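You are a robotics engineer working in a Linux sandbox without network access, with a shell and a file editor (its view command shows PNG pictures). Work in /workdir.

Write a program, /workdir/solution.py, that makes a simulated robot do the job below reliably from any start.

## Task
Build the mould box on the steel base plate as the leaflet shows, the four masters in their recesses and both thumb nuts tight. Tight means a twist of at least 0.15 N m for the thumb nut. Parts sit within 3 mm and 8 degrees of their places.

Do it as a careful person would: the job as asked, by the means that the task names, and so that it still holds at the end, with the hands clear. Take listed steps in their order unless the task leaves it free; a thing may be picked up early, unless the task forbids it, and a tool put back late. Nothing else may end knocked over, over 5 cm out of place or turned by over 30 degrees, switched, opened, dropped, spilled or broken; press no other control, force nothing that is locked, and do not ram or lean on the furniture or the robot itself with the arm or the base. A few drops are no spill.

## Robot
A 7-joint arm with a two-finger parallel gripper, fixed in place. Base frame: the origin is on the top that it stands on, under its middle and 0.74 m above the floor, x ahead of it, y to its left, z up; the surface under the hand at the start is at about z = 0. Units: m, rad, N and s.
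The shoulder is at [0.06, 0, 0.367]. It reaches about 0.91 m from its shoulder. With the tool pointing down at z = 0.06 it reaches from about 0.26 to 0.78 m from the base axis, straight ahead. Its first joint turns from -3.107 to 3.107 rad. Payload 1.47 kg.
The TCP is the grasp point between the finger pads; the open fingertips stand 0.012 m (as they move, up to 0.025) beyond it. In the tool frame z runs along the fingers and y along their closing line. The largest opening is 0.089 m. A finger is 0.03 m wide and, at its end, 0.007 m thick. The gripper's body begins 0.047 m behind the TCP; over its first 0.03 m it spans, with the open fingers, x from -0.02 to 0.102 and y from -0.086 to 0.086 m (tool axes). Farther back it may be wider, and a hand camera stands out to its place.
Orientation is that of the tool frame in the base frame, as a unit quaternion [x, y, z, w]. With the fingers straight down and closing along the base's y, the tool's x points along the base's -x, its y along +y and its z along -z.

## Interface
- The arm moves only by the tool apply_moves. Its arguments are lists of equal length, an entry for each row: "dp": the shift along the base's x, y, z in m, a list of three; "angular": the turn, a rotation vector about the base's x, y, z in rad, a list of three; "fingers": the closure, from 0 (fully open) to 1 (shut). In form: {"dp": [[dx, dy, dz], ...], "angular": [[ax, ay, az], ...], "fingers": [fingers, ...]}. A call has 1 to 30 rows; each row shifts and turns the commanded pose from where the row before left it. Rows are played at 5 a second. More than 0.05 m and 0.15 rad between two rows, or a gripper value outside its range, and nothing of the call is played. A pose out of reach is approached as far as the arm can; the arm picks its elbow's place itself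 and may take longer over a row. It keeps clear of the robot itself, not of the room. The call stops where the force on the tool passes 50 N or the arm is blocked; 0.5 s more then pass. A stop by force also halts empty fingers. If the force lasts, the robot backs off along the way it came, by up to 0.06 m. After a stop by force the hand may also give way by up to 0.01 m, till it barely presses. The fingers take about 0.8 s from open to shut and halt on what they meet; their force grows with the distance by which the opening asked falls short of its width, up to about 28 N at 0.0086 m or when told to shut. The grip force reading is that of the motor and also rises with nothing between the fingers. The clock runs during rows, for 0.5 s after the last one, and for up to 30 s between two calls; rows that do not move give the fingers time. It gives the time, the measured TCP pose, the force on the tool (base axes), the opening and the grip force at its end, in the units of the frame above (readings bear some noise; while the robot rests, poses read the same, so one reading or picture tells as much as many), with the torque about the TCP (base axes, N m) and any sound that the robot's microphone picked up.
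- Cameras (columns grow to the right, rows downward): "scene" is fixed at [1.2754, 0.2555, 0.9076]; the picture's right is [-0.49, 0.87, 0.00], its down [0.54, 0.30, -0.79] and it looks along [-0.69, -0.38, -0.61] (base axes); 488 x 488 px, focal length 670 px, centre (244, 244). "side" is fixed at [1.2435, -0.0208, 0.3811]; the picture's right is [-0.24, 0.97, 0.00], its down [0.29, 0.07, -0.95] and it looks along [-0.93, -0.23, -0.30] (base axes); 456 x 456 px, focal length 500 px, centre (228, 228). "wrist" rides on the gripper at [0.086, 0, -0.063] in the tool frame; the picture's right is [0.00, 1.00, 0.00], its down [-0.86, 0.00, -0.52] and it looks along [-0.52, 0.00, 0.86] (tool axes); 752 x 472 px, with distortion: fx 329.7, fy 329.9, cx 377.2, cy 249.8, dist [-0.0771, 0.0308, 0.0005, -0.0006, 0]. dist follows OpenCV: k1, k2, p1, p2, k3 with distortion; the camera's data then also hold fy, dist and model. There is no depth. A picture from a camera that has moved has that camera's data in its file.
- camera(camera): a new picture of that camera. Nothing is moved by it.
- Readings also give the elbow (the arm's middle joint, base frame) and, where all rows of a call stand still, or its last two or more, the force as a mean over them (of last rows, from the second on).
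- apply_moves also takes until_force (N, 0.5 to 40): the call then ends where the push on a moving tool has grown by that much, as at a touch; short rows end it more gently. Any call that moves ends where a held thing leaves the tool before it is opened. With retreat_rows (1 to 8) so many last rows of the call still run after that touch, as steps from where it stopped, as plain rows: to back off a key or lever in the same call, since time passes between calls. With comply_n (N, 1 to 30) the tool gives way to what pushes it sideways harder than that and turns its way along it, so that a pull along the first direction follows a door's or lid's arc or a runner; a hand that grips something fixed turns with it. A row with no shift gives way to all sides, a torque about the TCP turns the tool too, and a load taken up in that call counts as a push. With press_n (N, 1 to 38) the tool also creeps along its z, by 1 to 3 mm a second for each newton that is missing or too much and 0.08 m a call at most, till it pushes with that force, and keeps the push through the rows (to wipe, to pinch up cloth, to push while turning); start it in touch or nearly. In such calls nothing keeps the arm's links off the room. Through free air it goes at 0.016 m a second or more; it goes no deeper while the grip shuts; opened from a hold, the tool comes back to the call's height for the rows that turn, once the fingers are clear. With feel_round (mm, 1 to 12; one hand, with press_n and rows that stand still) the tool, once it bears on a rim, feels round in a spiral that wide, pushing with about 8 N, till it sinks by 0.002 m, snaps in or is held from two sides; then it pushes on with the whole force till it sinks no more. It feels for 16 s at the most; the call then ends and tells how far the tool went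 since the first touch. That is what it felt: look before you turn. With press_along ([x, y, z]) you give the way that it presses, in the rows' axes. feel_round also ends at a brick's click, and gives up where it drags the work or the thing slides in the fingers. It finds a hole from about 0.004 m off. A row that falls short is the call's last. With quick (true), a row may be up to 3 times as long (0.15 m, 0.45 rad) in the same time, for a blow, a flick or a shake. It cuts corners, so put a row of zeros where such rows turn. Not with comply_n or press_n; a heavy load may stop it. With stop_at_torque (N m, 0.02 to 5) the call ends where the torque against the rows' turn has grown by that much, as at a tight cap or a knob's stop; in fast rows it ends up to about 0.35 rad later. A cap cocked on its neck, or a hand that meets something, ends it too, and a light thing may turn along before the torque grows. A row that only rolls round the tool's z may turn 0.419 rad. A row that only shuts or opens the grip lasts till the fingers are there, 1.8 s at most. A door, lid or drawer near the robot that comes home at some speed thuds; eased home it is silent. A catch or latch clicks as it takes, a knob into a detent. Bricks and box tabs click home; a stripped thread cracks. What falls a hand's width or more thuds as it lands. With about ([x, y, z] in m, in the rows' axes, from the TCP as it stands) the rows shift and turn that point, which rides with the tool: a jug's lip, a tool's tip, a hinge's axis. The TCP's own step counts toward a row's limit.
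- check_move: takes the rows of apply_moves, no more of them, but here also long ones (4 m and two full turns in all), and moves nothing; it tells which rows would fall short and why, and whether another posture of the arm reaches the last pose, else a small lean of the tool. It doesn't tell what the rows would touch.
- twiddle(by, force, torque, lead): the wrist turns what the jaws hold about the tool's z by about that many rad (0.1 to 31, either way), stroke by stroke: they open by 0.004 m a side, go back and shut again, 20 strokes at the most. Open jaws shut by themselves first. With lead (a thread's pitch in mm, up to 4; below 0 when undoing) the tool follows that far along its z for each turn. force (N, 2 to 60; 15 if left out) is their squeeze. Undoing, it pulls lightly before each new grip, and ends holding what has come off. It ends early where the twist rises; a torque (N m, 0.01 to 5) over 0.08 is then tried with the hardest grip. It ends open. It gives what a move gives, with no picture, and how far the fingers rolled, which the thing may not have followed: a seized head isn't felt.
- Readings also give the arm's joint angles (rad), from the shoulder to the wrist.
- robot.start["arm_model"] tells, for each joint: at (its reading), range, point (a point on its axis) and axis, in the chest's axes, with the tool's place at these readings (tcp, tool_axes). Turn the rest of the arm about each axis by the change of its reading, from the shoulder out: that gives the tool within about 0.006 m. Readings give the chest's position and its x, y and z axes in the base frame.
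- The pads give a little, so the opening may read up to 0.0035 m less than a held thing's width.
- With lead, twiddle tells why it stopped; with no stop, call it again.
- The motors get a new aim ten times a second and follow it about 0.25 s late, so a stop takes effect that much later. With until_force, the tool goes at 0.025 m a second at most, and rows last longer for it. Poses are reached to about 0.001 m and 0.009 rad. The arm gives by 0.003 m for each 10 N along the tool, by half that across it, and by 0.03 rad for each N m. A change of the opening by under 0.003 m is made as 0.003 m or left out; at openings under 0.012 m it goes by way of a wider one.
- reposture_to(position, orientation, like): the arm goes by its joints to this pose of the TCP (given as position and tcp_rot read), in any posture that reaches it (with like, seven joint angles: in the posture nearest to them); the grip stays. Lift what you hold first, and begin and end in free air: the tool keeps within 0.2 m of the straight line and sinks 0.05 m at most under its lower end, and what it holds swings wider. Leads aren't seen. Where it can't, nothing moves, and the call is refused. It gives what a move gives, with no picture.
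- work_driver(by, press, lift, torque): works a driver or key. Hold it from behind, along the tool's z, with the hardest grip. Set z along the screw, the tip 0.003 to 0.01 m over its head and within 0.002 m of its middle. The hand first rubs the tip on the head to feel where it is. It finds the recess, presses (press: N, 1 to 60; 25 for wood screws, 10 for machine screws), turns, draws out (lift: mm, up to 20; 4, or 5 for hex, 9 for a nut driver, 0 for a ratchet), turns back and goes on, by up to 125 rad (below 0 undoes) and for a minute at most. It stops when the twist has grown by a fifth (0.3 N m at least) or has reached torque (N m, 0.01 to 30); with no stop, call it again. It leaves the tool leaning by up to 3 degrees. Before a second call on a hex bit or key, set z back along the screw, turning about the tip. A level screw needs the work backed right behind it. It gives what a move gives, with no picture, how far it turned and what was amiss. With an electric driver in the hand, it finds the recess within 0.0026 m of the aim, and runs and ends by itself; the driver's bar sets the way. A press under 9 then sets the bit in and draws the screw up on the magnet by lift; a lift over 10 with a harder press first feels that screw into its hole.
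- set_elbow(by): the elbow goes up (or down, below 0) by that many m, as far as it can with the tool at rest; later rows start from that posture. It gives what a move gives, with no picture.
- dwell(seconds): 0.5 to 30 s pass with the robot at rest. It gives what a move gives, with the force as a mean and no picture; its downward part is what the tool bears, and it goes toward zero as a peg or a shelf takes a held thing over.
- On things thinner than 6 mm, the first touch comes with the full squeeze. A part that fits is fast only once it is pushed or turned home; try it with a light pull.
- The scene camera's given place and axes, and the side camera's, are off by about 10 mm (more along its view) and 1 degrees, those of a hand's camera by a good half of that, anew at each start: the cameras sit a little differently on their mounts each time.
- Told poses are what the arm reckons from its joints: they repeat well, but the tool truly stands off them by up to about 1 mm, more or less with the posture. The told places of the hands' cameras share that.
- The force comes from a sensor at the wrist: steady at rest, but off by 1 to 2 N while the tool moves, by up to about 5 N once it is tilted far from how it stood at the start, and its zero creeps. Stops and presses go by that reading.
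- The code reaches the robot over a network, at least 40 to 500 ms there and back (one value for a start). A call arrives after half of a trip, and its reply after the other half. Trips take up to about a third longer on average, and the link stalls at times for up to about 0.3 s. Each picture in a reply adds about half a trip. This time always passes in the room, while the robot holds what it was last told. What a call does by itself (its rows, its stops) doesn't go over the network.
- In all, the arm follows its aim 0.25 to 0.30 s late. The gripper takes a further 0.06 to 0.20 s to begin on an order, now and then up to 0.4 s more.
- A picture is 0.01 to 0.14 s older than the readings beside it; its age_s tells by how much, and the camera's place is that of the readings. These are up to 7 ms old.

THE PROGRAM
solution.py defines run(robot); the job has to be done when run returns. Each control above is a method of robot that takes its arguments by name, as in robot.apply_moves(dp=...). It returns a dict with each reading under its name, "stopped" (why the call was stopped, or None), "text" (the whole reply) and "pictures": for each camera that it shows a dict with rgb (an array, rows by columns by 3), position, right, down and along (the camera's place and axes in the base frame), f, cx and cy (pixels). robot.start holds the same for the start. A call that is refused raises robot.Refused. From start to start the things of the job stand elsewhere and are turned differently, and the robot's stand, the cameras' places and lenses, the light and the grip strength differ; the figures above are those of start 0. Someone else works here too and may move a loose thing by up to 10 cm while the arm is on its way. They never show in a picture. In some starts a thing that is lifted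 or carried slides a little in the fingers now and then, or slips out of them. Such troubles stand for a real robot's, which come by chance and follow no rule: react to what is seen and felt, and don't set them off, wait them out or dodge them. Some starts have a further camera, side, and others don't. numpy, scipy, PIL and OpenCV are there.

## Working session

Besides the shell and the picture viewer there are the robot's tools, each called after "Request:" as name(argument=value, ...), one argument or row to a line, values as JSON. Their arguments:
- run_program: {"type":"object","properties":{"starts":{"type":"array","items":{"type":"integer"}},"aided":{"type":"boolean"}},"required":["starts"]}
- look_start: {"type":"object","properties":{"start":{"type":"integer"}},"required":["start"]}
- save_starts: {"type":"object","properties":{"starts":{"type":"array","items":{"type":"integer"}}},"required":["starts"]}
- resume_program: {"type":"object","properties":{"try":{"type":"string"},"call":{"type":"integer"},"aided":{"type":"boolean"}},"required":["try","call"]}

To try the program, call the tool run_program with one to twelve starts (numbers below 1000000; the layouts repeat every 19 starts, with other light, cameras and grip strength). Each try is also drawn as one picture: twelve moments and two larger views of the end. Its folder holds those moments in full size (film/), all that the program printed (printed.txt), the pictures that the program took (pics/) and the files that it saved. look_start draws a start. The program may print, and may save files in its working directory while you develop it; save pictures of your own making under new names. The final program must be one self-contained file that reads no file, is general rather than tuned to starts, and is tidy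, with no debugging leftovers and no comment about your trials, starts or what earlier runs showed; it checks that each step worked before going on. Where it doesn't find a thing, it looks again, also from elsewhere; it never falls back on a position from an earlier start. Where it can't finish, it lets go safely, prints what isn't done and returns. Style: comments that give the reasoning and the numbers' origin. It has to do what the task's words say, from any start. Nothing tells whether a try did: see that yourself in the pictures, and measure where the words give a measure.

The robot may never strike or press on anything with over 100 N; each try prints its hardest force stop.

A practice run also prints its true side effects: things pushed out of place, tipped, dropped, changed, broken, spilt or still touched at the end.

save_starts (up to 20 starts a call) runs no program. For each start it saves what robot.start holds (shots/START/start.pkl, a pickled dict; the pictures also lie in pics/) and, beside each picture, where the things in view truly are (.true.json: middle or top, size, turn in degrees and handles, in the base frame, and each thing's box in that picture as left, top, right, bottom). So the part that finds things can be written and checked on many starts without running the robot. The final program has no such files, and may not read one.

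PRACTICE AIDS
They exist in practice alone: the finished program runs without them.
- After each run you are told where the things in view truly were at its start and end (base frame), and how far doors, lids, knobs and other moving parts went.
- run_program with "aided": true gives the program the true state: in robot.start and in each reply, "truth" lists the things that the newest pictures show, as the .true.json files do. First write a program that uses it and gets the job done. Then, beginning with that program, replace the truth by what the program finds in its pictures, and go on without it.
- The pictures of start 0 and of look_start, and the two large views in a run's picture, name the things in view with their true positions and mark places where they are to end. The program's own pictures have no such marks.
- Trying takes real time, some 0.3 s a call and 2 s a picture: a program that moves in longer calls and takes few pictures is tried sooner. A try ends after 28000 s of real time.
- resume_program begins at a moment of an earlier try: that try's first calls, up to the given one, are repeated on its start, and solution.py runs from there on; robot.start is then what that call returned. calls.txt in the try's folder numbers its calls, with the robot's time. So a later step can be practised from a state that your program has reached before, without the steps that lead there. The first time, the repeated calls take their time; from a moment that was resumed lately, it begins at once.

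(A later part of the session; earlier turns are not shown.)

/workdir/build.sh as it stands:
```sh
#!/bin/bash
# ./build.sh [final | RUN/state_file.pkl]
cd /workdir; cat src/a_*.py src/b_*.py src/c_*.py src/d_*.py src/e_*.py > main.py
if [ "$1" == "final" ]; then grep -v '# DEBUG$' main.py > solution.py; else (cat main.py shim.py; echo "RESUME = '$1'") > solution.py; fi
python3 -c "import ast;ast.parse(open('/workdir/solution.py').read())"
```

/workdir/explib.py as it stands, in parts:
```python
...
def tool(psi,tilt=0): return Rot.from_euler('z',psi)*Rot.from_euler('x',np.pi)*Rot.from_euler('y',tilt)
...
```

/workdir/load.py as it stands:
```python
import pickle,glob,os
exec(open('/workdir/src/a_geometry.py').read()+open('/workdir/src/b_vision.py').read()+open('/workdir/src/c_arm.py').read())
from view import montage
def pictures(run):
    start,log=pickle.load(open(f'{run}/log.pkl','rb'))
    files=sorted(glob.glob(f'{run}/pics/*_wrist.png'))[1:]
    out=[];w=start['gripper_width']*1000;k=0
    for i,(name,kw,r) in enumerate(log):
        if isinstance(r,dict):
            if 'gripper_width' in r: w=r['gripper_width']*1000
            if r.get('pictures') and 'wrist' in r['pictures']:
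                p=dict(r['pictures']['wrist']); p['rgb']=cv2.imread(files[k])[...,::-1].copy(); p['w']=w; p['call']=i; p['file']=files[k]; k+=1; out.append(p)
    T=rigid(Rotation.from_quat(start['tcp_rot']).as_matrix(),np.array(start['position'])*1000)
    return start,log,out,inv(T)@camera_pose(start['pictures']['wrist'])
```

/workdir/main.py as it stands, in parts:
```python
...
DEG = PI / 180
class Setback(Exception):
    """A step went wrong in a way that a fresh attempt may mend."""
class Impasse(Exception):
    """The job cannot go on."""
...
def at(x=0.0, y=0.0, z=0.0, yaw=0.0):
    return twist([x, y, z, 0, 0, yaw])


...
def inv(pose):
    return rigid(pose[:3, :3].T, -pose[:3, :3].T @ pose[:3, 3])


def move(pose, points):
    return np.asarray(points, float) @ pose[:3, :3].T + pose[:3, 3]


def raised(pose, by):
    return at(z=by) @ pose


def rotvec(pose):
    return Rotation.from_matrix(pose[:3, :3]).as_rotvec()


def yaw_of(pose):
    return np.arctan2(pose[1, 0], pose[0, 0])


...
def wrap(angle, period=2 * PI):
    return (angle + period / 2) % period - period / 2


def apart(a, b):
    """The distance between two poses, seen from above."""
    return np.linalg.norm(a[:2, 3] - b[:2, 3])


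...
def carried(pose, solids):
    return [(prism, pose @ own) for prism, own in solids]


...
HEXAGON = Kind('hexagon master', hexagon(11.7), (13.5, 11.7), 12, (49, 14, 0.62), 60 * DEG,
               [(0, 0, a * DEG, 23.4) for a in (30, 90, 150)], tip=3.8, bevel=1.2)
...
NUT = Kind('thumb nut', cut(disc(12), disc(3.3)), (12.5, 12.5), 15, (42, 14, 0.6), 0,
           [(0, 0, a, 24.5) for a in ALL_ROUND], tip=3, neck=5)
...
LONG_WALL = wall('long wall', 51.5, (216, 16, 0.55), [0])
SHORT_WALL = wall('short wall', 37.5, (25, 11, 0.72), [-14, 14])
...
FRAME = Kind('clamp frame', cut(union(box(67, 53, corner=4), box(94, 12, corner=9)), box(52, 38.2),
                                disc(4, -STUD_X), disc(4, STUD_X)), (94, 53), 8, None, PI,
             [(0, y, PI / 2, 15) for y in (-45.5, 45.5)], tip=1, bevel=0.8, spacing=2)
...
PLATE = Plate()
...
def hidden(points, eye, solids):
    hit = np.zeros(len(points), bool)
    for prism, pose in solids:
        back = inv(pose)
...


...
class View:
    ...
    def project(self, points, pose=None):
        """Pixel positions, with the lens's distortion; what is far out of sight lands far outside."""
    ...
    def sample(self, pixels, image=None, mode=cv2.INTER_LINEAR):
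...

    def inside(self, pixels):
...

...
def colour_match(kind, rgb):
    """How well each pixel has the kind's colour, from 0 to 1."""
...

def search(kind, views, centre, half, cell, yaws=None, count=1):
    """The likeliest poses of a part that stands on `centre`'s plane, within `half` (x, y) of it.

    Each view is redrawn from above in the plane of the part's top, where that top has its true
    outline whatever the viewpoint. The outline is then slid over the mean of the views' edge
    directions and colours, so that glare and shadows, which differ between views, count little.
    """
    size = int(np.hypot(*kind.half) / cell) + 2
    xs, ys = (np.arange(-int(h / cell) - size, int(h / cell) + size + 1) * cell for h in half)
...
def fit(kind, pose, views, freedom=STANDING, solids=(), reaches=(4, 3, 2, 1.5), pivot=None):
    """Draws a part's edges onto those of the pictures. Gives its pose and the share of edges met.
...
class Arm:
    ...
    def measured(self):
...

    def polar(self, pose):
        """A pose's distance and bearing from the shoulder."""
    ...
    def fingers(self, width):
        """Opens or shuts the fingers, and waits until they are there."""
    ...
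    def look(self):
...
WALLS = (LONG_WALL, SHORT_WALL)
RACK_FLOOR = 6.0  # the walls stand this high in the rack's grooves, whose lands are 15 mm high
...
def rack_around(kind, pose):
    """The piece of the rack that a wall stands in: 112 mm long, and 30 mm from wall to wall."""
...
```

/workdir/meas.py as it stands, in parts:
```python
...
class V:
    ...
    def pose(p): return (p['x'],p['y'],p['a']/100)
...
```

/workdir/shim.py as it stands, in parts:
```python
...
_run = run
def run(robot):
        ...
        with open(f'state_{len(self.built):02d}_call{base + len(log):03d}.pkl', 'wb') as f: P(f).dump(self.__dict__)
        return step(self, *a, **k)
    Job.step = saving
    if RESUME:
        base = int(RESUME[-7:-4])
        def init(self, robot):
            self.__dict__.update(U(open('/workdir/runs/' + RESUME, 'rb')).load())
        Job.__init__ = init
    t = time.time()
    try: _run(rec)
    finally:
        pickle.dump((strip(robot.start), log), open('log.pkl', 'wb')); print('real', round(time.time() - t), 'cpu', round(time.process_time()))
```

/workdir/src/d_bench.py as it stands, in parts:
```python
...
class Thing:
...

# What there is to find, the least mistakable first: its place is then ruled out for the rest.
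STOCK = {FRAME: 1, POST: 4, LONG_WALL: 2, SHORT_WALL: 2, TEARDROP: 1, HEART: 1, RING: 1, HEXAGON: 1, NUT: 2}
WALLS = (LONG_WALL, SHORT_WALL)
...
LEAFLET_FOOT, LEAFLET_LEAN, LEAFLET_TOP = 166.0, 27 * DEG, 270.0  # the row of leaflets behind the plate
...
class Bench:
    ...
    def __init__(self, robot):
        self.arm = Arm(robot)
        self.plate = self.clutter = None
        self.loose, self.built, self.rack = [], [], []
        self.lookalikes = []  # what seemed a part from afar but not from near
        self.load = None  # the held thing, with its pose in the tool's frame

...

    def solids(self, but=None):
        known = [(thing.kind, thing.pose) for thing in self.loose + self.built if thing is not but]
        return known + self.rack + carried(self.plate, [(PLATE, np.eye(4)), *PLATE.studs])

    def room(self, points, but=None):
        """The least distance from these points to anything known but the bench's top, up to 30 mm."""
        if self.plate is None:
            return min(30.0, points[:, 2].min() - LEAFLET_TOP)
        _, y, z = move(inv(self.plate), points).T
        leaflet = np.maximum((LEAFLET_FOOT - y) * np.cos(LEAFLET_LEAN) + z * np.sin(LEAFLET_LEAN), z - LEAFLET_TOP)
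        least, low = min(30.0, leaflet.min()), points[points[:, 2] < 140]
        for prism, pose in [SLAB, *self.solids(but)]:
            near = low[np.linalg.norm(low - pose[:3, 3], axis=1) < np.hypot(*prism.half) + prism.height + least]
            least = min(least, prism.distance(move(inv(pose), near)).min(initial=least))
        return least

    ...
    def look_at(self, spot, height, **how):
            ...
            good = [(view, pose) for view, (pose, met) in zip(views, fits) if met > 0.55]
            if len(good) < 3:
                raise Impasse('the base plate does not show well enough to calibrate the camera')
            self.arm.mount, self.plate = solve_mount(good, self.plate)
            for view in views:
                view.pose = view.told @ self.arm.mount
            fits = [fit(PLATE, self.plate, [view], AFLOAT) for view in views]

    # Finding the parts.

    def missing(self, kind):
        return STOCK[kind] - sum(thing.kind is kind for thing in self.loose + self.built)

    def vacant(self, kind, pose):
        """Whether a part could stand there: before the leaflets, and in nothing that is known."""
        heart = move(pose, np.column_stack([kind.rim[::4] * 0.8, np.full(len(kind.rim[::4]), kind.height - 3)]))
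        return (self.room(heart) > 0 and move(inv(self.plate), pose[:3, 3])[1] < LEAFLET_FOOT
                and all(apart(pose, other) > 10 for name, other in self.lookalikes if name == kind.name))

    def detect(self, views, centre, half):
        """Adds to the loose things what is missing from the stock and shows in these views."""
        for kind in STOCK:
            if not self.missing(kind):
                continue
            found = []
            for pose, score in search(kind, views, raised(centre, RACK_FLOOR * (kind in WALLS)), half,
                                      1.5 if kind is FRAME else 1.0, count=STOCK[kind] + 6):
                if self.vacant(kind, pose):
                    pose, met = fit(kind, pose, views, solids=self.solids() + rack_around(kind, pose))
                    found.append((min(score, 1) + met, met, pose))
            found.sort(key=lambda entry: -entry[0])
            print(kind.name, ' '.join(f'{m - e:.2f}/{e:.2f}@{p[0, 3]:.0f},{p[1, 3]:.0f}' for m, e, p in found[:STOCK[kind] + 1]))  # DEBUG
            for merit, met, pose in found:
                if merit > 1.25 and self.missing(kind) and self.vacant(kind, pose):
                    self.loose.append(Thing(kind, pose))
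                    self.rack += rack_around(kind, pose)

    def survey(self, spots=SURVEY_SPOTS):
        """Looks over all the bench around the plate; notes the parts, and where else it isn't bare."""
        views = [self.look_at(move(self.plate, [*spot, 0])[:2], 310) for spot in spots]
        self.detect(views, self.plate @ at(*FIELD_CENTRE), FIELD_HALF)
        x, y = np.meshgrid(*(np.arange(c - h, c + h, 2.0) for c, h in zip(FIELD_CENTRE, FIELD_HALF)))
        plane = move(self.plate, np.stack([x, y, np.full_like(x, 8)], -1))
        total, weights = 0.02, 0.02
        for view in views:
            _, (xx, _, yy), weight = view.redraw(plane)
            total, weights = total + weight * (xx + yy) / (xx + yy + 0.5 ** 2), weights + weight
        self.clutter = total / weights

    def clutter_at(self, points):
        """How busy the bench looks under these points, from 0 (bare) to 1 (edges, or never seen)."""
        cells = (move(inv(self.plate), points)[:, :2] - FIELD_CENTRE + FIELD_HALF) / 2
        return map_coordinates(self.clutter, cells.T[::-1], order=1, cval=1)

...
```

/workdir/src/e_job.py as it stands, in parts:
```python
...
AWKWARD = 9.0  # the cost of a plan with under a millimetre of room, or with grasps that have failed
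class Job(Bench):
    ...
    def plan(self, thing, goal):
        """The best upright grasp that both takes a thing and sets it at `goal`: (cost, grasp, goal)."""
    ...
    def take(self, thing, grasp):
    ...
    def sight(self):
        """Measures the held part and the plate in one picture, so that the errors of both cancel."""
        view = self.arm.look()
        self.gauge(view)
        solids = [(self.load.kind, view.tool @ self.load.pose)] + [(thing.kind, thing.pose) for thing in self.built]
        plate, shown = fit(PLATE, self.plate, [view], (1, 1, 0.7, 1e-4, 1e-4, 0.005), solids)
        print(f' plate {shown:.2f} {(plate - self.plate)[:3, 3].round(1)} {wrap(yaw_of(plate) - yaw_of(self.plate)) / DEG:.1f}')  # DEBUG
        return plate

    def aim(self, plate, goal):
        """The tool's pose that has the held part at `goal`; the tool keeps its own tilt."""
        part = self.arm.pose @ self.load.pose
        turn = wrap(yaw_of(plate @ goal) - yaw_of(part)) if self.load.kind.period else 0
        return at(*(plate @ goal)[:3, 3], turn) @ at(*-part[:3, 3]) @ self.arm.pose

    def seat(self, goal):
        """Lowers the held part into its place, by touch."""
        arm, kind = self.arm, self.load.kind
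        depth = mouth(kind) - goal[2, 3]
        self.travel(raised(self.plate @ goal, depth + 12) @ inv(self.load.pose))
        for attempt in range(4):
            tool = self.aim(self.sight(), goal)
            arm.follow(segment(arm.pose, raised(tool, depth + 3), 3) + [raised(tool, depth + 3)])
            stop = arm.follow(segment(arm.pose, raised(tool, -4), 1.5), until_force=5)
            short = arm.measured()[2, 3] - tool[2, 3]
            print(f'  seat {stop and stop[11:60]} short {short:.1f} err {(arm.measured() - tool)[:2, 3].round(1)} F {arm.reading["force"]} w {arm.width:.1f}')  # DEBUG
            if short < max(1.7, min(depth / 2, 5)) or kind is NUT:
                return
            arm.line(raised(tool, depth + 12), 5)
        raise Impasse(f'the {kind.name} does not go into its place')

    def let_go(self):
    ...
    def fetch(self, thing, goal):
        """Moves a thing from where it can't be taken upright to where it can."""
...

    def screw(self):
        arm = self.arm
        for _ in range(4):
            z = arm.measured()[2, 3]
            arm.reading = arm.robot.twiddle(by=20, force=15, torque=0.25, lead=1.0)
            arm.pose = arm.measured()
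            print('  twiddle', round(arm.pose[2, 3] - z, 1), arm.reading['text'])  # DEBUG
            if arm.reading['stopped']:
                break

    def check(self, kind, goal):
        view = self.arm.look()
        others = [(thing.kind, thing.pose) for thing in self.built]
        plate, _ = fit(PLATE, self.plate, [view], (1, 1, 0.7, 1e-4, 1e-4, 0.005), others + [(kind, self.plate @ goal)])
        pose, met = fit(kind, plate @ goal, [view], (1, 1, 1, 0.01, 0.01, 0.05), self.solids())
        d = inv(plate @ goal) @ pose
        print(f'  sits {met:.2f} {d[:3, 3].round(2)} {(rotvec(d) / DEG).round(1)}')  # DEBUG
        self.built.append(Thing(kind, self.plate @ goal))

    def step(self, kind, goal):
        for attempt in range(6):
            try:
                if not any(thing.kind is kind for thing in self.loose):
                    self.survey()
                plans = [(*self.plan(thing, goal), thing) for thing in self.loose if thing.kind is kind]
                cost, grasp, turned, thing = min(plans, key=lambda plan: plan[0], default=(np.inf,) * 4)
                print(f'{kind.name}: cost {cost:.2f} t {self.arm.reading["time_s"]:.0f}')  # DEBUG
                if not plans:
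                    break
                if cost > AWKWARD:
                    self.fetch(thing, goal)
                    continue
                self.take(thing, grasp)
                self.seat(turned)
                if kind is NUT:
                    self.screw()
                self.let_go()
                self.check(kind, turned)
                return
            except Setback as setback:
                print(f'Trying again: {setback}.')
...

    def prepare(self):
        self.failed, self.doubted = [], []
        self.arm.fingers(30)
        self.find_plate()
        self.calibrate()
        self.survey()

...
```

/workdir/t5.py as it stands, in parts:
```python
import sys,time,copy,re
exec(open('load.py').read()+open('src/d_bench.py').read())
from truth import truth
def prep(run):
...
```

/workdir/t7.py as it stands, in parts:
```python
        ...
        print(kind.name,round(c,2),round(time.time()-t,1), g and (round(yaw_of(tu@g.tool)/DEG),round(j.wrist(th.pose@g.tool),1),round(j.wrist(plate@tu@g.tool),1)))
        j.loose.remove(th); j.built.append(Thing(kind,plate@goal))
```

Request:
resume_program(
  try="006_start3",
  call=257,
  aided=true,
)

```text
start 3: the program ran to its end; ended at 1087 s after 157 calls; force stops 0; side effects: none; picture: runs/011_start3/film.png
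truly, at the start (base frame, m): ring master middle [0.652, -0.205, 0.006], turned -44.0 degrees; hexagon master middle [0.439, -0.28, 0.006], turned 177.0 degrees; teardrop master middle [0.728, -0.172, 0.006], turned 129.0 degrees; heart master middle [0.578, -0.252, 0.006], turned 163.0 degrees; corner post middle [0.583, 0.059, 0.022], turned -167.0 degrees; corner post middle [0.518, -0.264, 0.022], turned -109.0 degrees; corner post middle [0.695, -0.096, 0.022], turned 105.0 degrees; corner post middle [0.634, -0.019, 0.022], turned -65.0 degrees; long wall middle [0.701, -0.276, 0.024], turned -45.0 degrees; long wall middle [0.722, -0.255, 0.024], turned -45.0 degrees; short wall middle [0.658, -0.319, 0.024], turned -45.0 degrees; short wall middle [0.68, -0.298, 0.024], turned -45.0 degrees; clamp frame middle [0.459, 0.054, 0.004], turned 47.0 degrees; thumb nut middle [0.234, 0.016, 0.008], turned -46.0 degrees; thumb nut middle [0.304, -0.012, 0.008], turned -93.0 degrees; moulding base plate middle [0.566, -0.107, 0.033], turned -45.0 degrees
truly, at the end (base frame, m): ring master middle [0.559, -0.079, 0.019], turned 32.0 degrees; hexagon master middle [0.593, -0.111, 0.019], turned -164.0 degrees; teardrop master middle [0.536, -0.103, 0.019], turned 44.0 degrees; heart master middle [0.569, -0.136, 0.019], turned -44.0 degrees; corner post middle [0.576, -0.178, 0.03], turned -134.0 degrees; corner post middle [0.635, -0.116, 0.03], turned -43.0 degrees; corner post middle [0.493, -0.098, 0.03], turned 136.0 degrees; corner post middle [0.553, -0.036, 0.03], turned 45.0 degrees; long wall middle [0.535, -0.138, 0.034], turned -44.0 degrees; long wall middle [0.594, -0.077, 0.034], turned -44.0 degrees; short wall middle [0.605, -0.146, 0.034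], turned 46.0 degrees; short wall middle [0.523, -0.068, 0.034], turned 46.0 degrees; clamp frame middle [0.564, -0.107, 0.056], turned -44.0 degrees; thumb nut middle [0.624, -0.165, 0.067], turned 125.0 degrees; thumb nut middle [0.505, -0.049, 0.067], turned -79.0 degrees; moulding base plate middle [0.564, -0.107, 0.033], turned -44.0 degrees
 force: [-0.18, -0.57, 0.42]
wrist_torque: [0.09, -0.03, 0.0]
gripper_width: 0.0376
grasp_force: 0.0
joint angles: [0.641, 0.522, -0.698, 2.297, 0.696, 0.524, 2.906]
elbow: [0.2249, 0.0809, 0.6011]
chest position: [0.0, -0.0, 0.3672]
chest axes: [[1.0, 0.0, 0.0], [0.0, 1.0, 0.0], [0.0, 0.0, 1.0]]
fingers rolled: 15.708
strokes: 6
  twiddle -0.6 time_s: 885.5
position: [0.5051, -0.0494, 0.0901]
tcp_rot: [0.826, -0.564, 0.0, -0.006]
force: [0.0, -0.4, 0.6]
mean force: [-0.01, -0.51, 0.57]
wrist_torque: [0.08, -0.01, 0.0]
gripper_width: 0.0367
grasp_force: 0.1
joint angles: [0.176, 0.408, -0.264, 2.325, 0.278, 0.428, 0.878]
elbow: [0.223, 0.015, 0.6162]
chest position: [0.0, -0.0, 0.3672]
chest axes: [[1.0, 0.0, 0.0], [0.0, 1.0, 0.0], [0.0, 0.0, 1.0]]
fingers rolled: 2.321
strokes: 4
stopped: the twist at the wrist rose to the torque asked for
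  sits 0.73 [-0.42 -0.11 -0.83] [-0.1 -0.3 -0. ]
thumb nut: cost inf t 889
  fetch lean -20 from [234.  16.] to [361. -29.]
  near: score 1.17 met 0.80 moved [-0.2  0.  -0. ] 0.0
  grip 24.8 of 24.5 stop None err [ 0.3  0.  -0.4] F [-0.3, -0.9, 0.5]
thumb nut: cost 1.20 t 921
  near: score 1.16 met 0.82 moved [ 0.2 -0.1 -0. ] 0.0
  grip 23.9 of 24.5 stop None err [ 0.1  0.1 -0.3] F [-0.2, -0.5, 0.7]
  held 0.92 0.99 [0.5 0.1 0. ] [ 0.1 -0.   0. ] plate 0.81 [-1.8  0.3  0.4] 0.5
  seat row 5: the force on the tool changed by as much a short 4.5 err [-0.1 -0.1] F [-0.4, -0.6, 0.8] w 23.9
  twiddle -3.4 time_s: 1014.1
position: [0.6235, -0.1645, 0.0894]
tcp_rot: [0.221, 0.975, 0.001, 0.006]
force: [-0.1, -0.4, 0.8]
mean force: [-0.18, -0.37, 0.81]
wrist_torque: [0.07, -0.02, 0.0]
gripper_width: 0.0373
grasp_force: 0.2
joint angles: [0.281, 0.871, -0.668, 1.702, 0.709, 0.815, 2.871]
elbow: [0.3099, 0.0379, 0.5241]
chest position: [0.0, -0.0, 0.3672]
chest axes: [[1.0, 0.0, 0.0], [0.0, 1.0, 0.0], [0.0, 0.0, 1.0]]
fingers rolled: 19.024
strokes: 7
  twiddle -1.0 time_s: 1082.2
position: [0.6238, -0.1648, 0.0884]
tcp_rot: [-0.407, 0.914, -0.004, 0.005]
force: [0.0, -0.3, 0.9]
mean force: [-0.09, -0.42, 0.96]
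wrist_torque: [0.05, -0.01, 0.0]
gripper_width: 0.0364
grasp_force: 0.0
joint angles: [0.112, 0.789, -0.454, 1.721, 0.483, 0.733, 1.716]
elbow: [0.3021, 0.004, 0.54]
chest position: [0.0, -0.0, 0.3672]
chest axes: [[1.0, 0.0, 0.0], [0.0, 1.0, 0.0], [0.0, 0.0, 1.0]]
fingers rolled: 14.835
strokes: 7
stopped: the twist at the wrist rose to the torque asked for
  sits 0.70 [ 0.03  0.5  -0.73] [-0.4 -0.   0. ]
real 923 cpu 10
```

```bash
cd /workdir && grep -v '^[a-z_ ]*: \[\|^gr' runs/011_start3/printed.txt | cut -c1-200 | sed 's/the force on the tool changed.* short/ short/' | head -50; python3 - <<'E'
exec(open('dev.py').read())
s,l=pickle.load(open('runs/011_start3/log.pkl','rb'))
last=None
for i,(n,kw,r) in enumerate(l):
    for t in r.get('truth',[]):
        if 'plate' in t['name'] and (t['centre'],t['yaw'])!=last: last=(t['centre'],t['yaw']); print(i,n,last)
    if n=='twiddle': print(i,{k:v for k,v in r.items() if k in('time_s','position','fingers rolled','strokes','stopped','joint angles')})
E
```

```text
short wall: cost 4.62 t 501
  near: score 0.89 met 0.72 moved [ 0.3  0.7 -0. ] -0.1
  grip 4.0 of 4 stop None err [-0.1  0.7  0.3] F [-0.1, -0.5, 0.8]
  held 0.74 0.81 [0.2 0.1 1. ] [-0.1  0.7  0. ] plate 0.82 [-0.1  0.3  0.4] -0.0
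  seat row 29:  short -1.2 err [0.3 0.1] F [-0.2, -0.4, 0.9] w 4.0
  sits 0.78 [ 0.43  0.04 -0.87] [-0.1 -0.3 -0.4]
short wall: cost 4.63 t 538
  near: score 0.50 met 0.66 moved [ 0.5  0.  -0. ] 0.4
  grip 4.0 of 4 stop None err [ 0.3 -0.2  0.1] F [-0.2, -0.4, 0.5]
  held 0.82 0.89 [-0.7  0.1  0.7] [ 0.   0.7 -0.1] plate 0.82 [0.2 0.1 0.3] -0.0
  seat row 29:  short -1.0 err [ 0.5 -0.2] F [-0.2, -0.6, 1.0] w 4.0
  sits 0.86 [ 0.57 -0.08 -0.68] [-0.5 -0.1 -0.3]
long wall: cost 2.28 t 580
  near: score 0.69 met 0.77 moved [ 0.2  0.2 -0. ] 0.3
  grip 4.0 of 4 stop None err [ 0.3  0.1 -0.1] F [-0.4, -0.4, 0.5]
  held 0.77 0.84 [-0.3  0.1  0.8] [ 0.1 -0.3 -0. ] plate 0.84 [ 0.2 -0.   0.2] 0.0
  seat row 29:  short -1.4 err [0.3 0. ] F [0.0, -0.6, 0.8] w 4.0
  sits 0.83 [ 0.5  -0.25 -0.58] [-0.4 -0.2  0.1]
long wall: cost 2.37 t 620
  near: score 0.62 met 0.71 moved [-0.2  0.4 -0. ] -0.1
  grip 4.0 of 4 stop None err [ 0.4 -0.1 -0.1] F [-0.3, -0.6, 0.4]
  held 0.77 0.84 [-0.5  0.1  0.8] [ 0.  -0.4  0. ] plate 0.86 [0.1 0.2 0.3] -0.0
  seat row 29:  short -1.0 err [ 0.6 -0.5] F [0.1, -0.5, 0.8] w 4.0
  sits 0.87 [ 0.58 -0.08  0.88] [0.1 0.4 0. ]
clamp frame: cost 2.14 t 659
  near: score 0.96 met 0.61 moved [ 0.6 -0.3  0. ] -0.1
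  grip 14.8 of 15 stop None err [-0.2  0.1 -0.4] F [-0.3, -0.9, 0.8]
  held 0.60 0.67 [ 0.5  0.3 -0.5] [ 0. -0. -0.] plate 0.87 [-0.2  0.2  0. ] 0.0
  seat row 14:  short -0.0 err [ 0.8 -0.5] F [-0.1, -0.5, 0.9] w 14.8
  sits 0.63 [-0.46 -0.02 -0.11] [-0.1  0.2  0.1]
thumb nut: cost 1.62 t 697
  near: score 1.07 met 0.76 moved [-0.5  0.1 -0. ] 0.0
  grip 24.8 of 24.5 stop None err [-0.4 -0.  -0.1] F [0.0, -0.5, 0.4]
  held 0.82 0.89 [ 0.3 -0.   0.5] [-0.   0.2  0. ] plate 0.72 [-0.1 -0.1 -1.6] 0.1
  seat row 4:  short 5.5 err [0.5 0.3] F [0.5, -0.7, -2.2] w 24.8
  twiddle -0.4 time_s: 791.7
fingers rolled: 18.675
strokes: 7
  twiddle -1.2 time_s: 852.6
fingers rolled: 15.708
strokes: 6
  twiddle -0.6 time_s: 885.5
fingers rolled: 2.321
strokes: 4
stopped: the twist at the wrist rose to the torque asked for
  sits 0.73 [-0.42 -0.11 -0.83] [-0.1 -0.3 -0. ]
thumb nut: cost inf t 889
  fetch lean -20 from [234.  16.] to [361. -29.]
  near: score 1.17 met 0.80 moved [-0.2  0.  -0. ] 0.0
  grip 24.8 of 24.5 stop None err [ 0.3  0.  -0.4] F [-0.3, -0.9, 0.5]
0 apply_moves ([0.566, -0.107, 0.033], -45.0)
114 twiddle ([0.564, -0.107, 0.033], -44.0)
114 {'stopped': None, 'time_s': 791.7, 'position': [0.5054, -0.0491, 0.0919], 'joint angles': [0.599, 0.504, -0.663, 2.293, 0.656, 0.527, 2.92], 'fingers rolled': 18.675, 'strokes': 7}
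115 {'stopped': None, 'time_s': 852.6, 'position': [0.5048, -0.0489, 0.0907], 'joint angles': [0.641, 0.522, -0.698, 2.297, 0.696, 0.524, 2.906], 'fingers rolled': 15.708, 'strokes': 6}
116 {'stopped': 'the twist at the wrist rose to the torque asked for', 'time_s': 885.5, 'position': [0.5051, -0.0494, 0.0901], 'joint angles': [0.176, 0.408, -0.264, 2.325, 0.278, 0.428, 0.878], 'fingers rolled': 2.321, 'strokes': 4}
152 {'stopped': None, 'time_s': 1014.1, 'position': [0.6235, -0.1645, 0.0894], 'joint angles': [0.281, 0.871, -0.668, 1.702, 0.709, 0.815, 2.871], 'fingers rolled': 19.024, 'strokes': 7}
153 {'stopped': 'the twist at the wrist rose to the torque asked for', 'time_s': 1082.2, 'position': [0.6238, -0.1648, 0.0884], 'joint angles': [0.112, 0.789, -0.454, 1.721, 0.483, 0.733, 1.716], 'fingers rolled': 14.835, 'strokes': 7}
```

View /workdir/runs/011_start3/film.png

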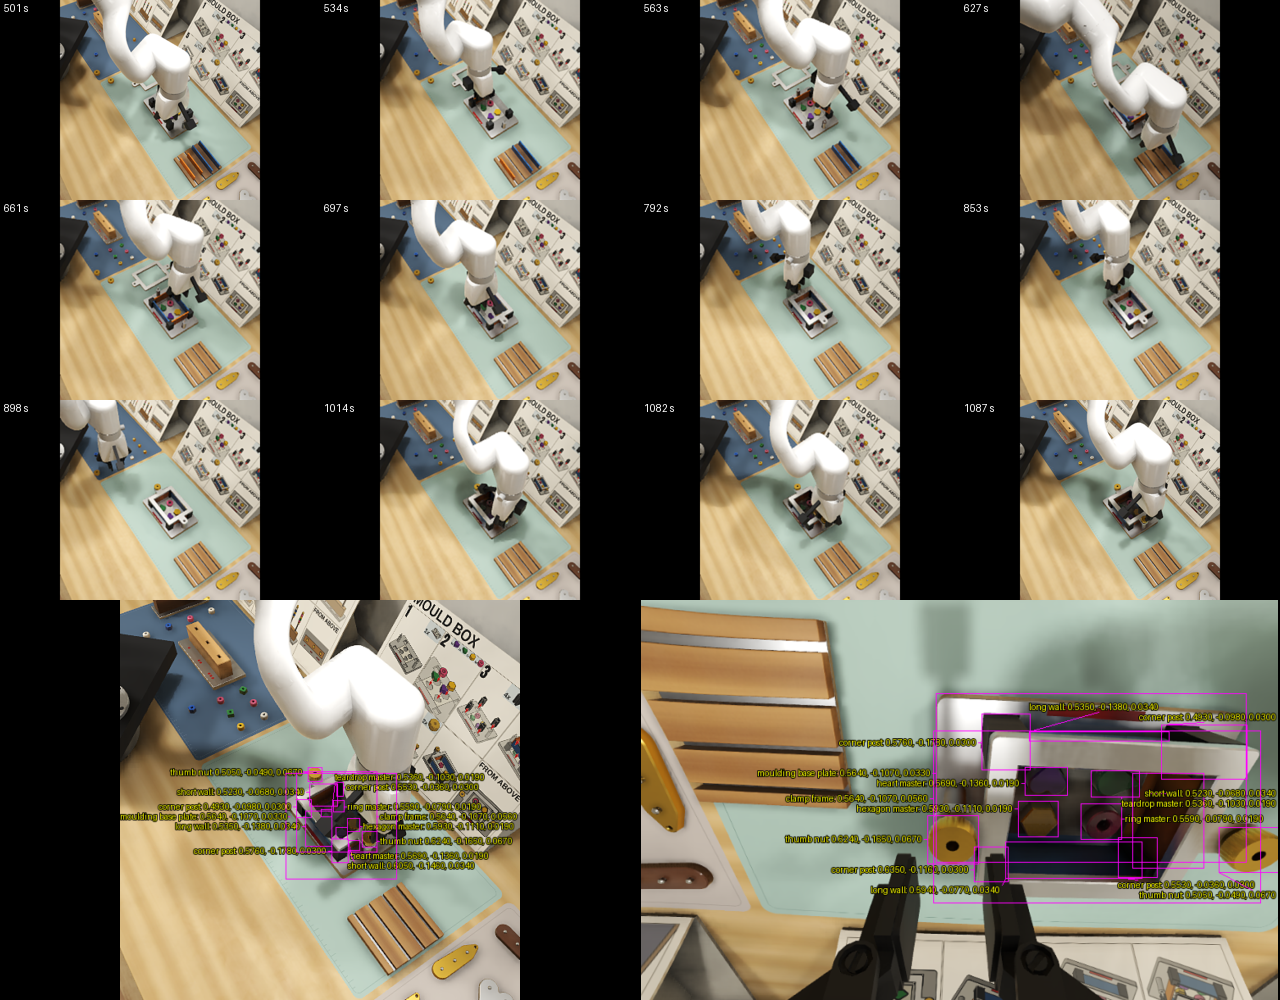

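```bash
cd /workdir && python3 - <<'E'
s=open('src/b_vision.py').read()
s=s.replace('''def search(kind, views''','''def flank_colour(kind, pose, views, solids):
    """The share of a part's upper flanks, where they show, that has its colour."""
    points = move(pose, np.column_stack([kind.rim, np.full(len(kind.rim), 0.7 * kind.height)]))
    total, weights = 0.0, 1e-3
    for view in views:
        sight, pixels = view.pose[:3, 3] - points, view.project(points)
        facing = (sight[:, :2] * (kind.normal @ pose[:2, :2].T)).sum(1) / np.linalg.norm(sight, axis=1)
        weight = np.clip(facing - 0.1, 0, 0.3) * view.inside(pixels) * ~hidden(points, view.pose[:3, 3], view.fingers + solids)
        total, weights = total + weight @ colour_match(kind, view.sample(pixels[None]))[0], weights + weight.sum()
    return total / weights


def search(kind, views''')
open('src/b_vision.py','w').write(s)
E
./build.sh; cat > t11.py <<'E'
exec(open('t5.py').read().split("if __name__")[0]); exec(open('main.py').read())
for run in sys.argv[1:]:
    V,plate,T=prep(run); V=V[7:13]
    for kind in (LONG_WALL,SHORT_WALL,HEXAGON,NUT):
        out=[]
        for p,sc in search(kind,V,plate@at(0,-90,RACK_FLOOR*(kind in WALLS)),(420,270),1.0,count=5):
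            q,met=fit(kind,p,V,solids=rack_around(kind,p))
            d=min([np.linalg.norm(np.array(x['centre'][:2])*1000-q[:2,3]) for x in T if x['name']==kind.name],default=999)
            out.append(f'{sc:.2f}/{met:.2f}/{flank_colour(kind,q,V,[]):.2f}/{d:.0f}')
        print(kind.name,' '.join(out))
E
python3 t11.py runs/005_start0 runs/005_start3
```

```text
long wall 0.91/0.69/0.04/1 0.81/0.68/0.04/2 0.72/0.58/0.00/230 0.69/0.52/0.00/31 0.68/0.75/0.00/218
short wall 0.89/0.68/0.85/1 0.80/0.75/0.88/1 0.72/0.25/0.12/10 0.70/0.50/0.00/32 0.70/0.32/0.44/8
hexagon master 0.99/0.64/0.80/1 0.87/0.56/0.93/536 0.80/0.59/0.72/469 0.80/0.42/0.59/119 0.71/0.74/0.00/180
thumb nut 1.10/0.77/0.98/1 0.93/0.74/0.84/1 0.93/0.61/0.81/422 0.72/0.32/0.70/357 0.68/0.35/0.00/195
long wall 1.00/0.89/0.00/1 0.94/0.79/0.00/1 0.60/0.56/0.00/61 0.57/0.35/0.00/161 0.57/0.50/0.00/32
short wall 1.00/0.86/0.95/1 0.94/0.82/0.98/0 0.66/0.34/0.00/18 0.65/0.42/0.00/35 0.63/0.70/0.00/60
hexagon master 1.12/0.69/0.95/0 0.90/0.65/0.81/379 0.86/0.59/0.43/360 0.85/0.53/0.69/314 0.78/0.70/0.00/299
thumb nut 1.03/0.82/0.96/0 0.99/0.55/0.75/644 0.94/0.78/0.00/0 0.85/0.31/0.61/577 0.82/0.28/0.94/299
```

```bash
cd /workdir && cat > t12.py <<'E'
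exec(open('t5.py').read().split("if __name__")[0]); exec(open('main.py').read())
for run in sys.argv[1:]:
    V,plate,T=prep(run)
    for kind in WALLS:
      (p,sc),=search(kind,V[7:13],plate@at(0,-90,6),(420,270),1.0)
      pts=move(p,[[[x,0,25] for x in range(-25,26,5)]]); top=move(p,[[[x,0,36] for x in range(-25,26,5)]])
      for v in V[1:13]:
        if v.inside(v.project(pts)).all() and v.sample(v.project(pts),v.free).min()>0:
            f=lambda q: np.median(cv2.cvtColor(v.sample(v.project(q))/255,cv2.COLOR_RGB2HSV)[0],0).round(2)
            print(kind.name[0],f(pts),f(top),end=' | ')
      print()
E
python3 t12.py runs/005_start0 runs/005_start3
```

```text
l [2.2287e+02 5.5000e-01 1.3000e-01] [218.14   0.6    0.54] | l [2.4158e+02 2.3000e-01 2.0000e-01] [216.5    0.7    0.66] | l [219.04   0.4    0.69] [216.86   0.31   0.92] | 
s [21.9   0.86  0.21] [26.98  0.79  0.62] | s [28.15  0.73  0.75] [30.18  0.69  0.83] | s [24.24  0.77  0.48] [26.2   0.61  0.9 ] | 
l [3.2592e+02 1.2000e-01 2.2000e-01] [211.94   0.59   0.66] | l [2.5591e+02 1.8000e-01 1.3000e-01] [212.     0.61   0.68] | l [3.0405e+02 1.2000e-01 1.4000e-01] [214.22   0.3    0.6 ] | l [2.201e+02 3.800e-01 2.000e-01] [211.08   0.63   0.67] | l [215.36   0.5    0.5 ] [211.69   0.54   0.71] | 
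s [24.68  0.8   0.55] [31.7   0.75  0.89] | s [23.3   0.87  0.23] [30.16  0.82  0.82] | s [22.29  0.83  0.25] [30.49  0.74  0.77] | s [22.25  0.9   0.43] [31.39  0.76  0.83] | s [24.81  0.82  0.37] [30.83  0.76  0.87] | 
```

```bash
cd /workdir && python3 - <<'E'
s=open('src/b_vision.py').read()
s=s[:s.index("def flank_colour")]+s[s.index("def search(kind, views"):]
open('src/b_vision.py','w').write(s)

s=open('src/d_bench.py').read()
old=s[s.index("    def solids(self"):s.index("    def room(")]
s=s.replace(old,'''    def assembly(self):
        """What has been built on the plate, as solids."""
        return carried(self.plate, [(thing.kind, thing.pose) for thing in self.built])

    def solids(self, but=None):
        loose = [(thing.kind, thing.pose) for thing in self.loose if thing is not but]
        return loose + self.rack + self.assembly() + carried(self.plate, [(PLATE, np.eye(4)), *PLATE.studs])

''')
s=s.replace("""        self.loose, self.built, self.rack = [], [], []
        self.lookalikes = []  # what seemed a part from afar but not from near
""","""        self.loose, self.rack = [], []
        self.built = []  # with poses in the plate's frame
        self.doubted = []  # things that were not there on a closer look
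""")
old=s[s.index("    def vacant(self"):s.index("    def survey(self")]
s=s.replace(old,'''    def vacant(self, kind, pose):
        """Whether a part could stand there: before the leaflets, in nothing known, and no look-alike."""
        heart = move(pose, np.column_stack([kind.rim[::4] * 0.8, np.full(len(kind.rim[::4]), kind.height - 3)]))
        return (self.room(heart) > 0 and move(inv(self.plate), pose[:3, 3])[1] < LEAFLET_FOOT
                and sum(thing.kind is kind and apart(pose, thing.pose) < 10 for thing in self.doubted) < 2)

    def detect(self, views, centre, half):
        """Adds to the loose things what is missing from the stock and shows in these views."""
        found = []
        for kind in filter(self.missing, STOCK):
            for pose, score in search(kind, views, raised(centre, RACK_FLOOR * (kind in WALLS)), half,
                                      1.5 if kind is FRAME else 1.0, count=STOCK[kind] + 6):
                if self.vacant(kind, pose):
                    pose, met = fit(kind, pose, views, solids=self.solids() + rack_around(kind, pose))
                    # The other jobs' beads and trinkets lie beyond the ends of this job's mat.
                    stray = np.clip((abs(move(inv(self.plate), pose[:3, 3])[0]) - 280) / 100, 0, 1)
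                    found.append((min(score, 1) + met - 0.25 * stray, Thing(kind, pose)))

        def racked(thing):
            others = [other for merit, other in found if merit > 1.3] + self.loose
            return thing.kind in WALLS and any(
                other.kind in WALLS and np.allclose(abs(inv(thing.pose) @ other.pose)[:2, [1, 3]], [[0, 0], [1, 30]],
                                                    atol=[[0.05, 8], [0.05, 2]]) for other in others)

        found = sorted(((merit + 0.3 * racked(thing), thing) for merit, thing in found), key=lambda entry: -entry[0])
        for kind in STOCK:
            if self.missing(kind): print(kind.name, ' '.join([f'{m:.2f}@{t.pose[0, 3]:.0f},{t.pose[1, 3]:.0f}' for m, t in found if t.kind is kind][:self.missing(kind) + 1]))  # DEBUG
            for merit, thing in found:
                if thing.kind is kind and merit > 1.3 and self.missing(kind) and self.vacant(kind, thing.pose):
                    self.loose.append(thing)
                    self.rack += rack_around(kind, thing.pose)

    def seek(self, spot):
        """Looks for what has been moved or has fallen, within 14 cm of `spot`."""
        bearing = self.arm.polar(at(*spot))[1]
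        across = 50 * np.array([-np.sin(bearing), np.cos(bearing)])
        views = [self.look_at(spot + side * across, 270, wrists=(0.6 * side, 0, 1, -1, 2, -2)) for side in (-1, 1)]
        self.detect(views, at(*spot), (140, 140))

''')
s=s.replace('''    # Finding the parts.
''','''    def track_plate(self, view, solids=()):
        """The plate as this view shows it, errors of the arm included. Notes it if it has shifted."""
        solids = [*solids, *self.assembly()]
        pose, met = fit(PLATE, self.plate, [view], (2, 2, 0.6, 1e-4, 1e-4, 0.02), solids, (8, 5, 3, 2, 1.5))
        print(f' plate {met:.2f} {(pose - self.plate)[:3, 3].round(1)} {wrap(yaw_of(pose) - yaw_of(self.plate)) / DEG:.1f}')  # DEBUG
        if met < 0.45:
            view = self.look_at(self.plate[:2, 3], 330)
            (pose, _), = search(PLATE, [view], self.plate, (130, 130), 1.5, np.arange(-45, 45.1, 1.5) * DEG)
            pose, met = fit(PLATE, pose, [view], solids=carried(pose @ inv(self.plate), self.assembly()))
            if met > 0.45:
                self.plate = pose
            raise Setback('the base plate is not where it was')
        if apart(pose, self.plate) > 1.2 or abs(rotvec(pose @ inv(self.plate))[2]) > 0.4 * DEG:
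            self.plate = raised(pose, -pose[2, 3])
        return pose

    # Finding the parts.
''')
open('src/d_bench.py','w').write(s)

s=open('src/e_job.py').read()
old=s[s.index("        solids = [(self.load.kind, view.tool @ self.load.pose)]"):s.index("    def aim(self")]
s=s.replace(old,'''        return self.track_plate(view, [(self.load.kind, view.tool @ self.load.pose)])

''')
old=s[s.index("    def screw(self):"):s.index("    def prepare(self):")]
s=s.replace(old,'''    def screw(self):
        arm = self.arm
        for _ in range(0 if QUICK else 4):
            z = arm.measured()[2, 3]
            arm.reading = arm.robot.twiddle(by=20, force=15, torque=0.25, lead=1.0)
            arm.pose = arm.measured()
            print('  twiddle', round(arm.pose[2, 3] - z, 1), arm.reading['fingers rolled'], arm.reading['stopped'])  # DEBUG
            if arm.reading['stopped']:
                break

    def check(self, kind, goal):
        view = self.arm.look()
        plate = self.track_plate(view, [(kind, self.plate @ goal)])
        pose, met = fit(kind, plate @ goal, [view], (1, 1, 1, 0.01, 0.01, 0.05), self.solids())
        d = inv(plate @ goal) @ pose
        print(f'  sits {met:.2f} {d[:3, 3].round(1)} {(rotvec(d) / DEG).round(1)}')  # DEBUG
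        self.built.append(Thing(kind, goal))

    def step(self, kind, goal):
        lost = None
        for attempt in range(7):
            try:
                if lost is not None and self.missing(kind):
                    self.seek(lost)
                lost = None
                if not any(thing.kind is kind for thing in self.loose):
                    self.survey()
                plans = [(*self.plan(thing, goal), thing) for thing in self.loose if thing.kind is kind]
                if not plans:
                    break
                cost, grasp, turned, thing = min(plans, key=lambda plan: plan[0])
                print(f'{kind.name}: cost {cost:.2f} t {self.arm.reading["time_s"]:.0f}')  # DEBUG
                if cost > AWKWARD:
                    self.fetch(thing, goal)
                    continue
                self.take(thing, grasp)
                self.seat(turned)
                if kind is NUT:
                    self.screw()
                self.let_go()
                self.check(kind, turned)
                return
            except Setback as setback:
                print(f'Trying again: {setback}.')
                lost = self.arm.pose[:2, 3]
                if self.load:
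                    print('  width', self.arm.width)
                    if self.arm.width > 2:
                        raise Impasse('stuck with a load')
                    self.load = None
                    self.arm.fingers(30)
        print('SKIPPED', kind.name)
        self.built.append(Thing(kind, at(z=-500)))

''')
s=s.replace("self.failed, self.doubted = [], []","self.failed = []")
s=s.replace("""{stop and stop[11:60]} short""","""{stop and stop[11:30]} short""")
s=s.replace("""            short = arm.measured()[2, 3] - tool[2, 3]
""","""            short = arm.measured()[2, 3] - tool[2, 3]
            if arm.width < 2:
                raise Setback(f'the {kind.name} slipped out')
""")
s+="\n\nQUICK = True\n"
open('src/e_job.py','w').write(s)
E
./build.sh; sed -i 's/j.built.append(Thing(kind,plate@goal))/j.built.append(Thing(kind,goal))/' t7.py; python3 t7.py runs/005_start0 | head -10
```

```text
clamp frame 1.70@637,-318 0.82@216,-321
corner post 1.92@239,-55 1.86@505,-440 1.78@417,-220 1.74@184,-421 0.64@7,-228
long wall 1.90@223,-325 1.78@232,-354 1.52@213,-296
short wall 1.87@216,-296 1.85@208,-267 1.20@211,-328
teardrop master 1.95@288,-440 0.84@782,-289
heart master 1.83@469,-204 1.11@240,-57
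ring master 1.87@383,-172 1.06@448,-145
hexagon master 1.62@562,-153 1.45@383,-172
thumb nut 1.77@641,-67 1.67@448,-145 1.28@34,-225
36.69183421134949
Traceback (most recent call last):
  File "/workdir/t7.py", line 13, in <module>
    print(kind.name,round(c,2),round(time.time()-t,1), g and (round(yaw_of(tu@g.tool)/DEG),round(j.wrist(th.pose@g.tool),1),round(j.wrist(plate@tu@g.tool),1)))
                                                                                                 ^^^^^^^
AttributeError: 'Job' object has no attribute 'wrist'
```

```bash
cd /workdir && python3 - <<'E'
s=open('src/d_bench.py').read()
old=s[s.index("        for kind in STOCK:\n            if self.missing(kind): print"):s.index("    def seek(self")]
s=s.replace(old,'''        for kind in filter(self.missing, STOCK):  # DEBUG
            print(kind.name, ' '.join([f'{m:.2f}@{t.pose[0, 3]:.0f},{t.pose[1, 3]:.0f}' for m, t in found if t.kind is kind][:self.missing(kind) + 1]))  # DEBUG
        for merit, thing in found:
            if merit > 1.3 and self.missing(thing.kind) and self.vacant(thing.kind, thing.pose):
                self.loose.append(thing)
                self.rack += rack_around(thing.kind, thing.pose)

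''').replace("# What there is to find, the least mistakable first: its place is then ruled out for the rest.\n","")
open('src/d_bench.py','w').write(s)
s=open('shim.py').read()
s=s.replace("""    t = time.time()
    try: _run(rec)
    finally:
""","""    t = time.time()
    import sys
    out, sys.stdout = sys.stdout, open('debug.txt', 'w', buffering=1)
    try: _run(rec)
    finally:
        sys.stdout = out
        print(''.join([x[:110].rstrip() + '\\n' for x in open('debug.txt') if x.startswith(('Trying', 'SKIP', 'the ', 'Not', 'Done'))][:8]), end='')
""")
open('shim.py','w').write(s)
E
./build.sh
```

```text
(no output)
```

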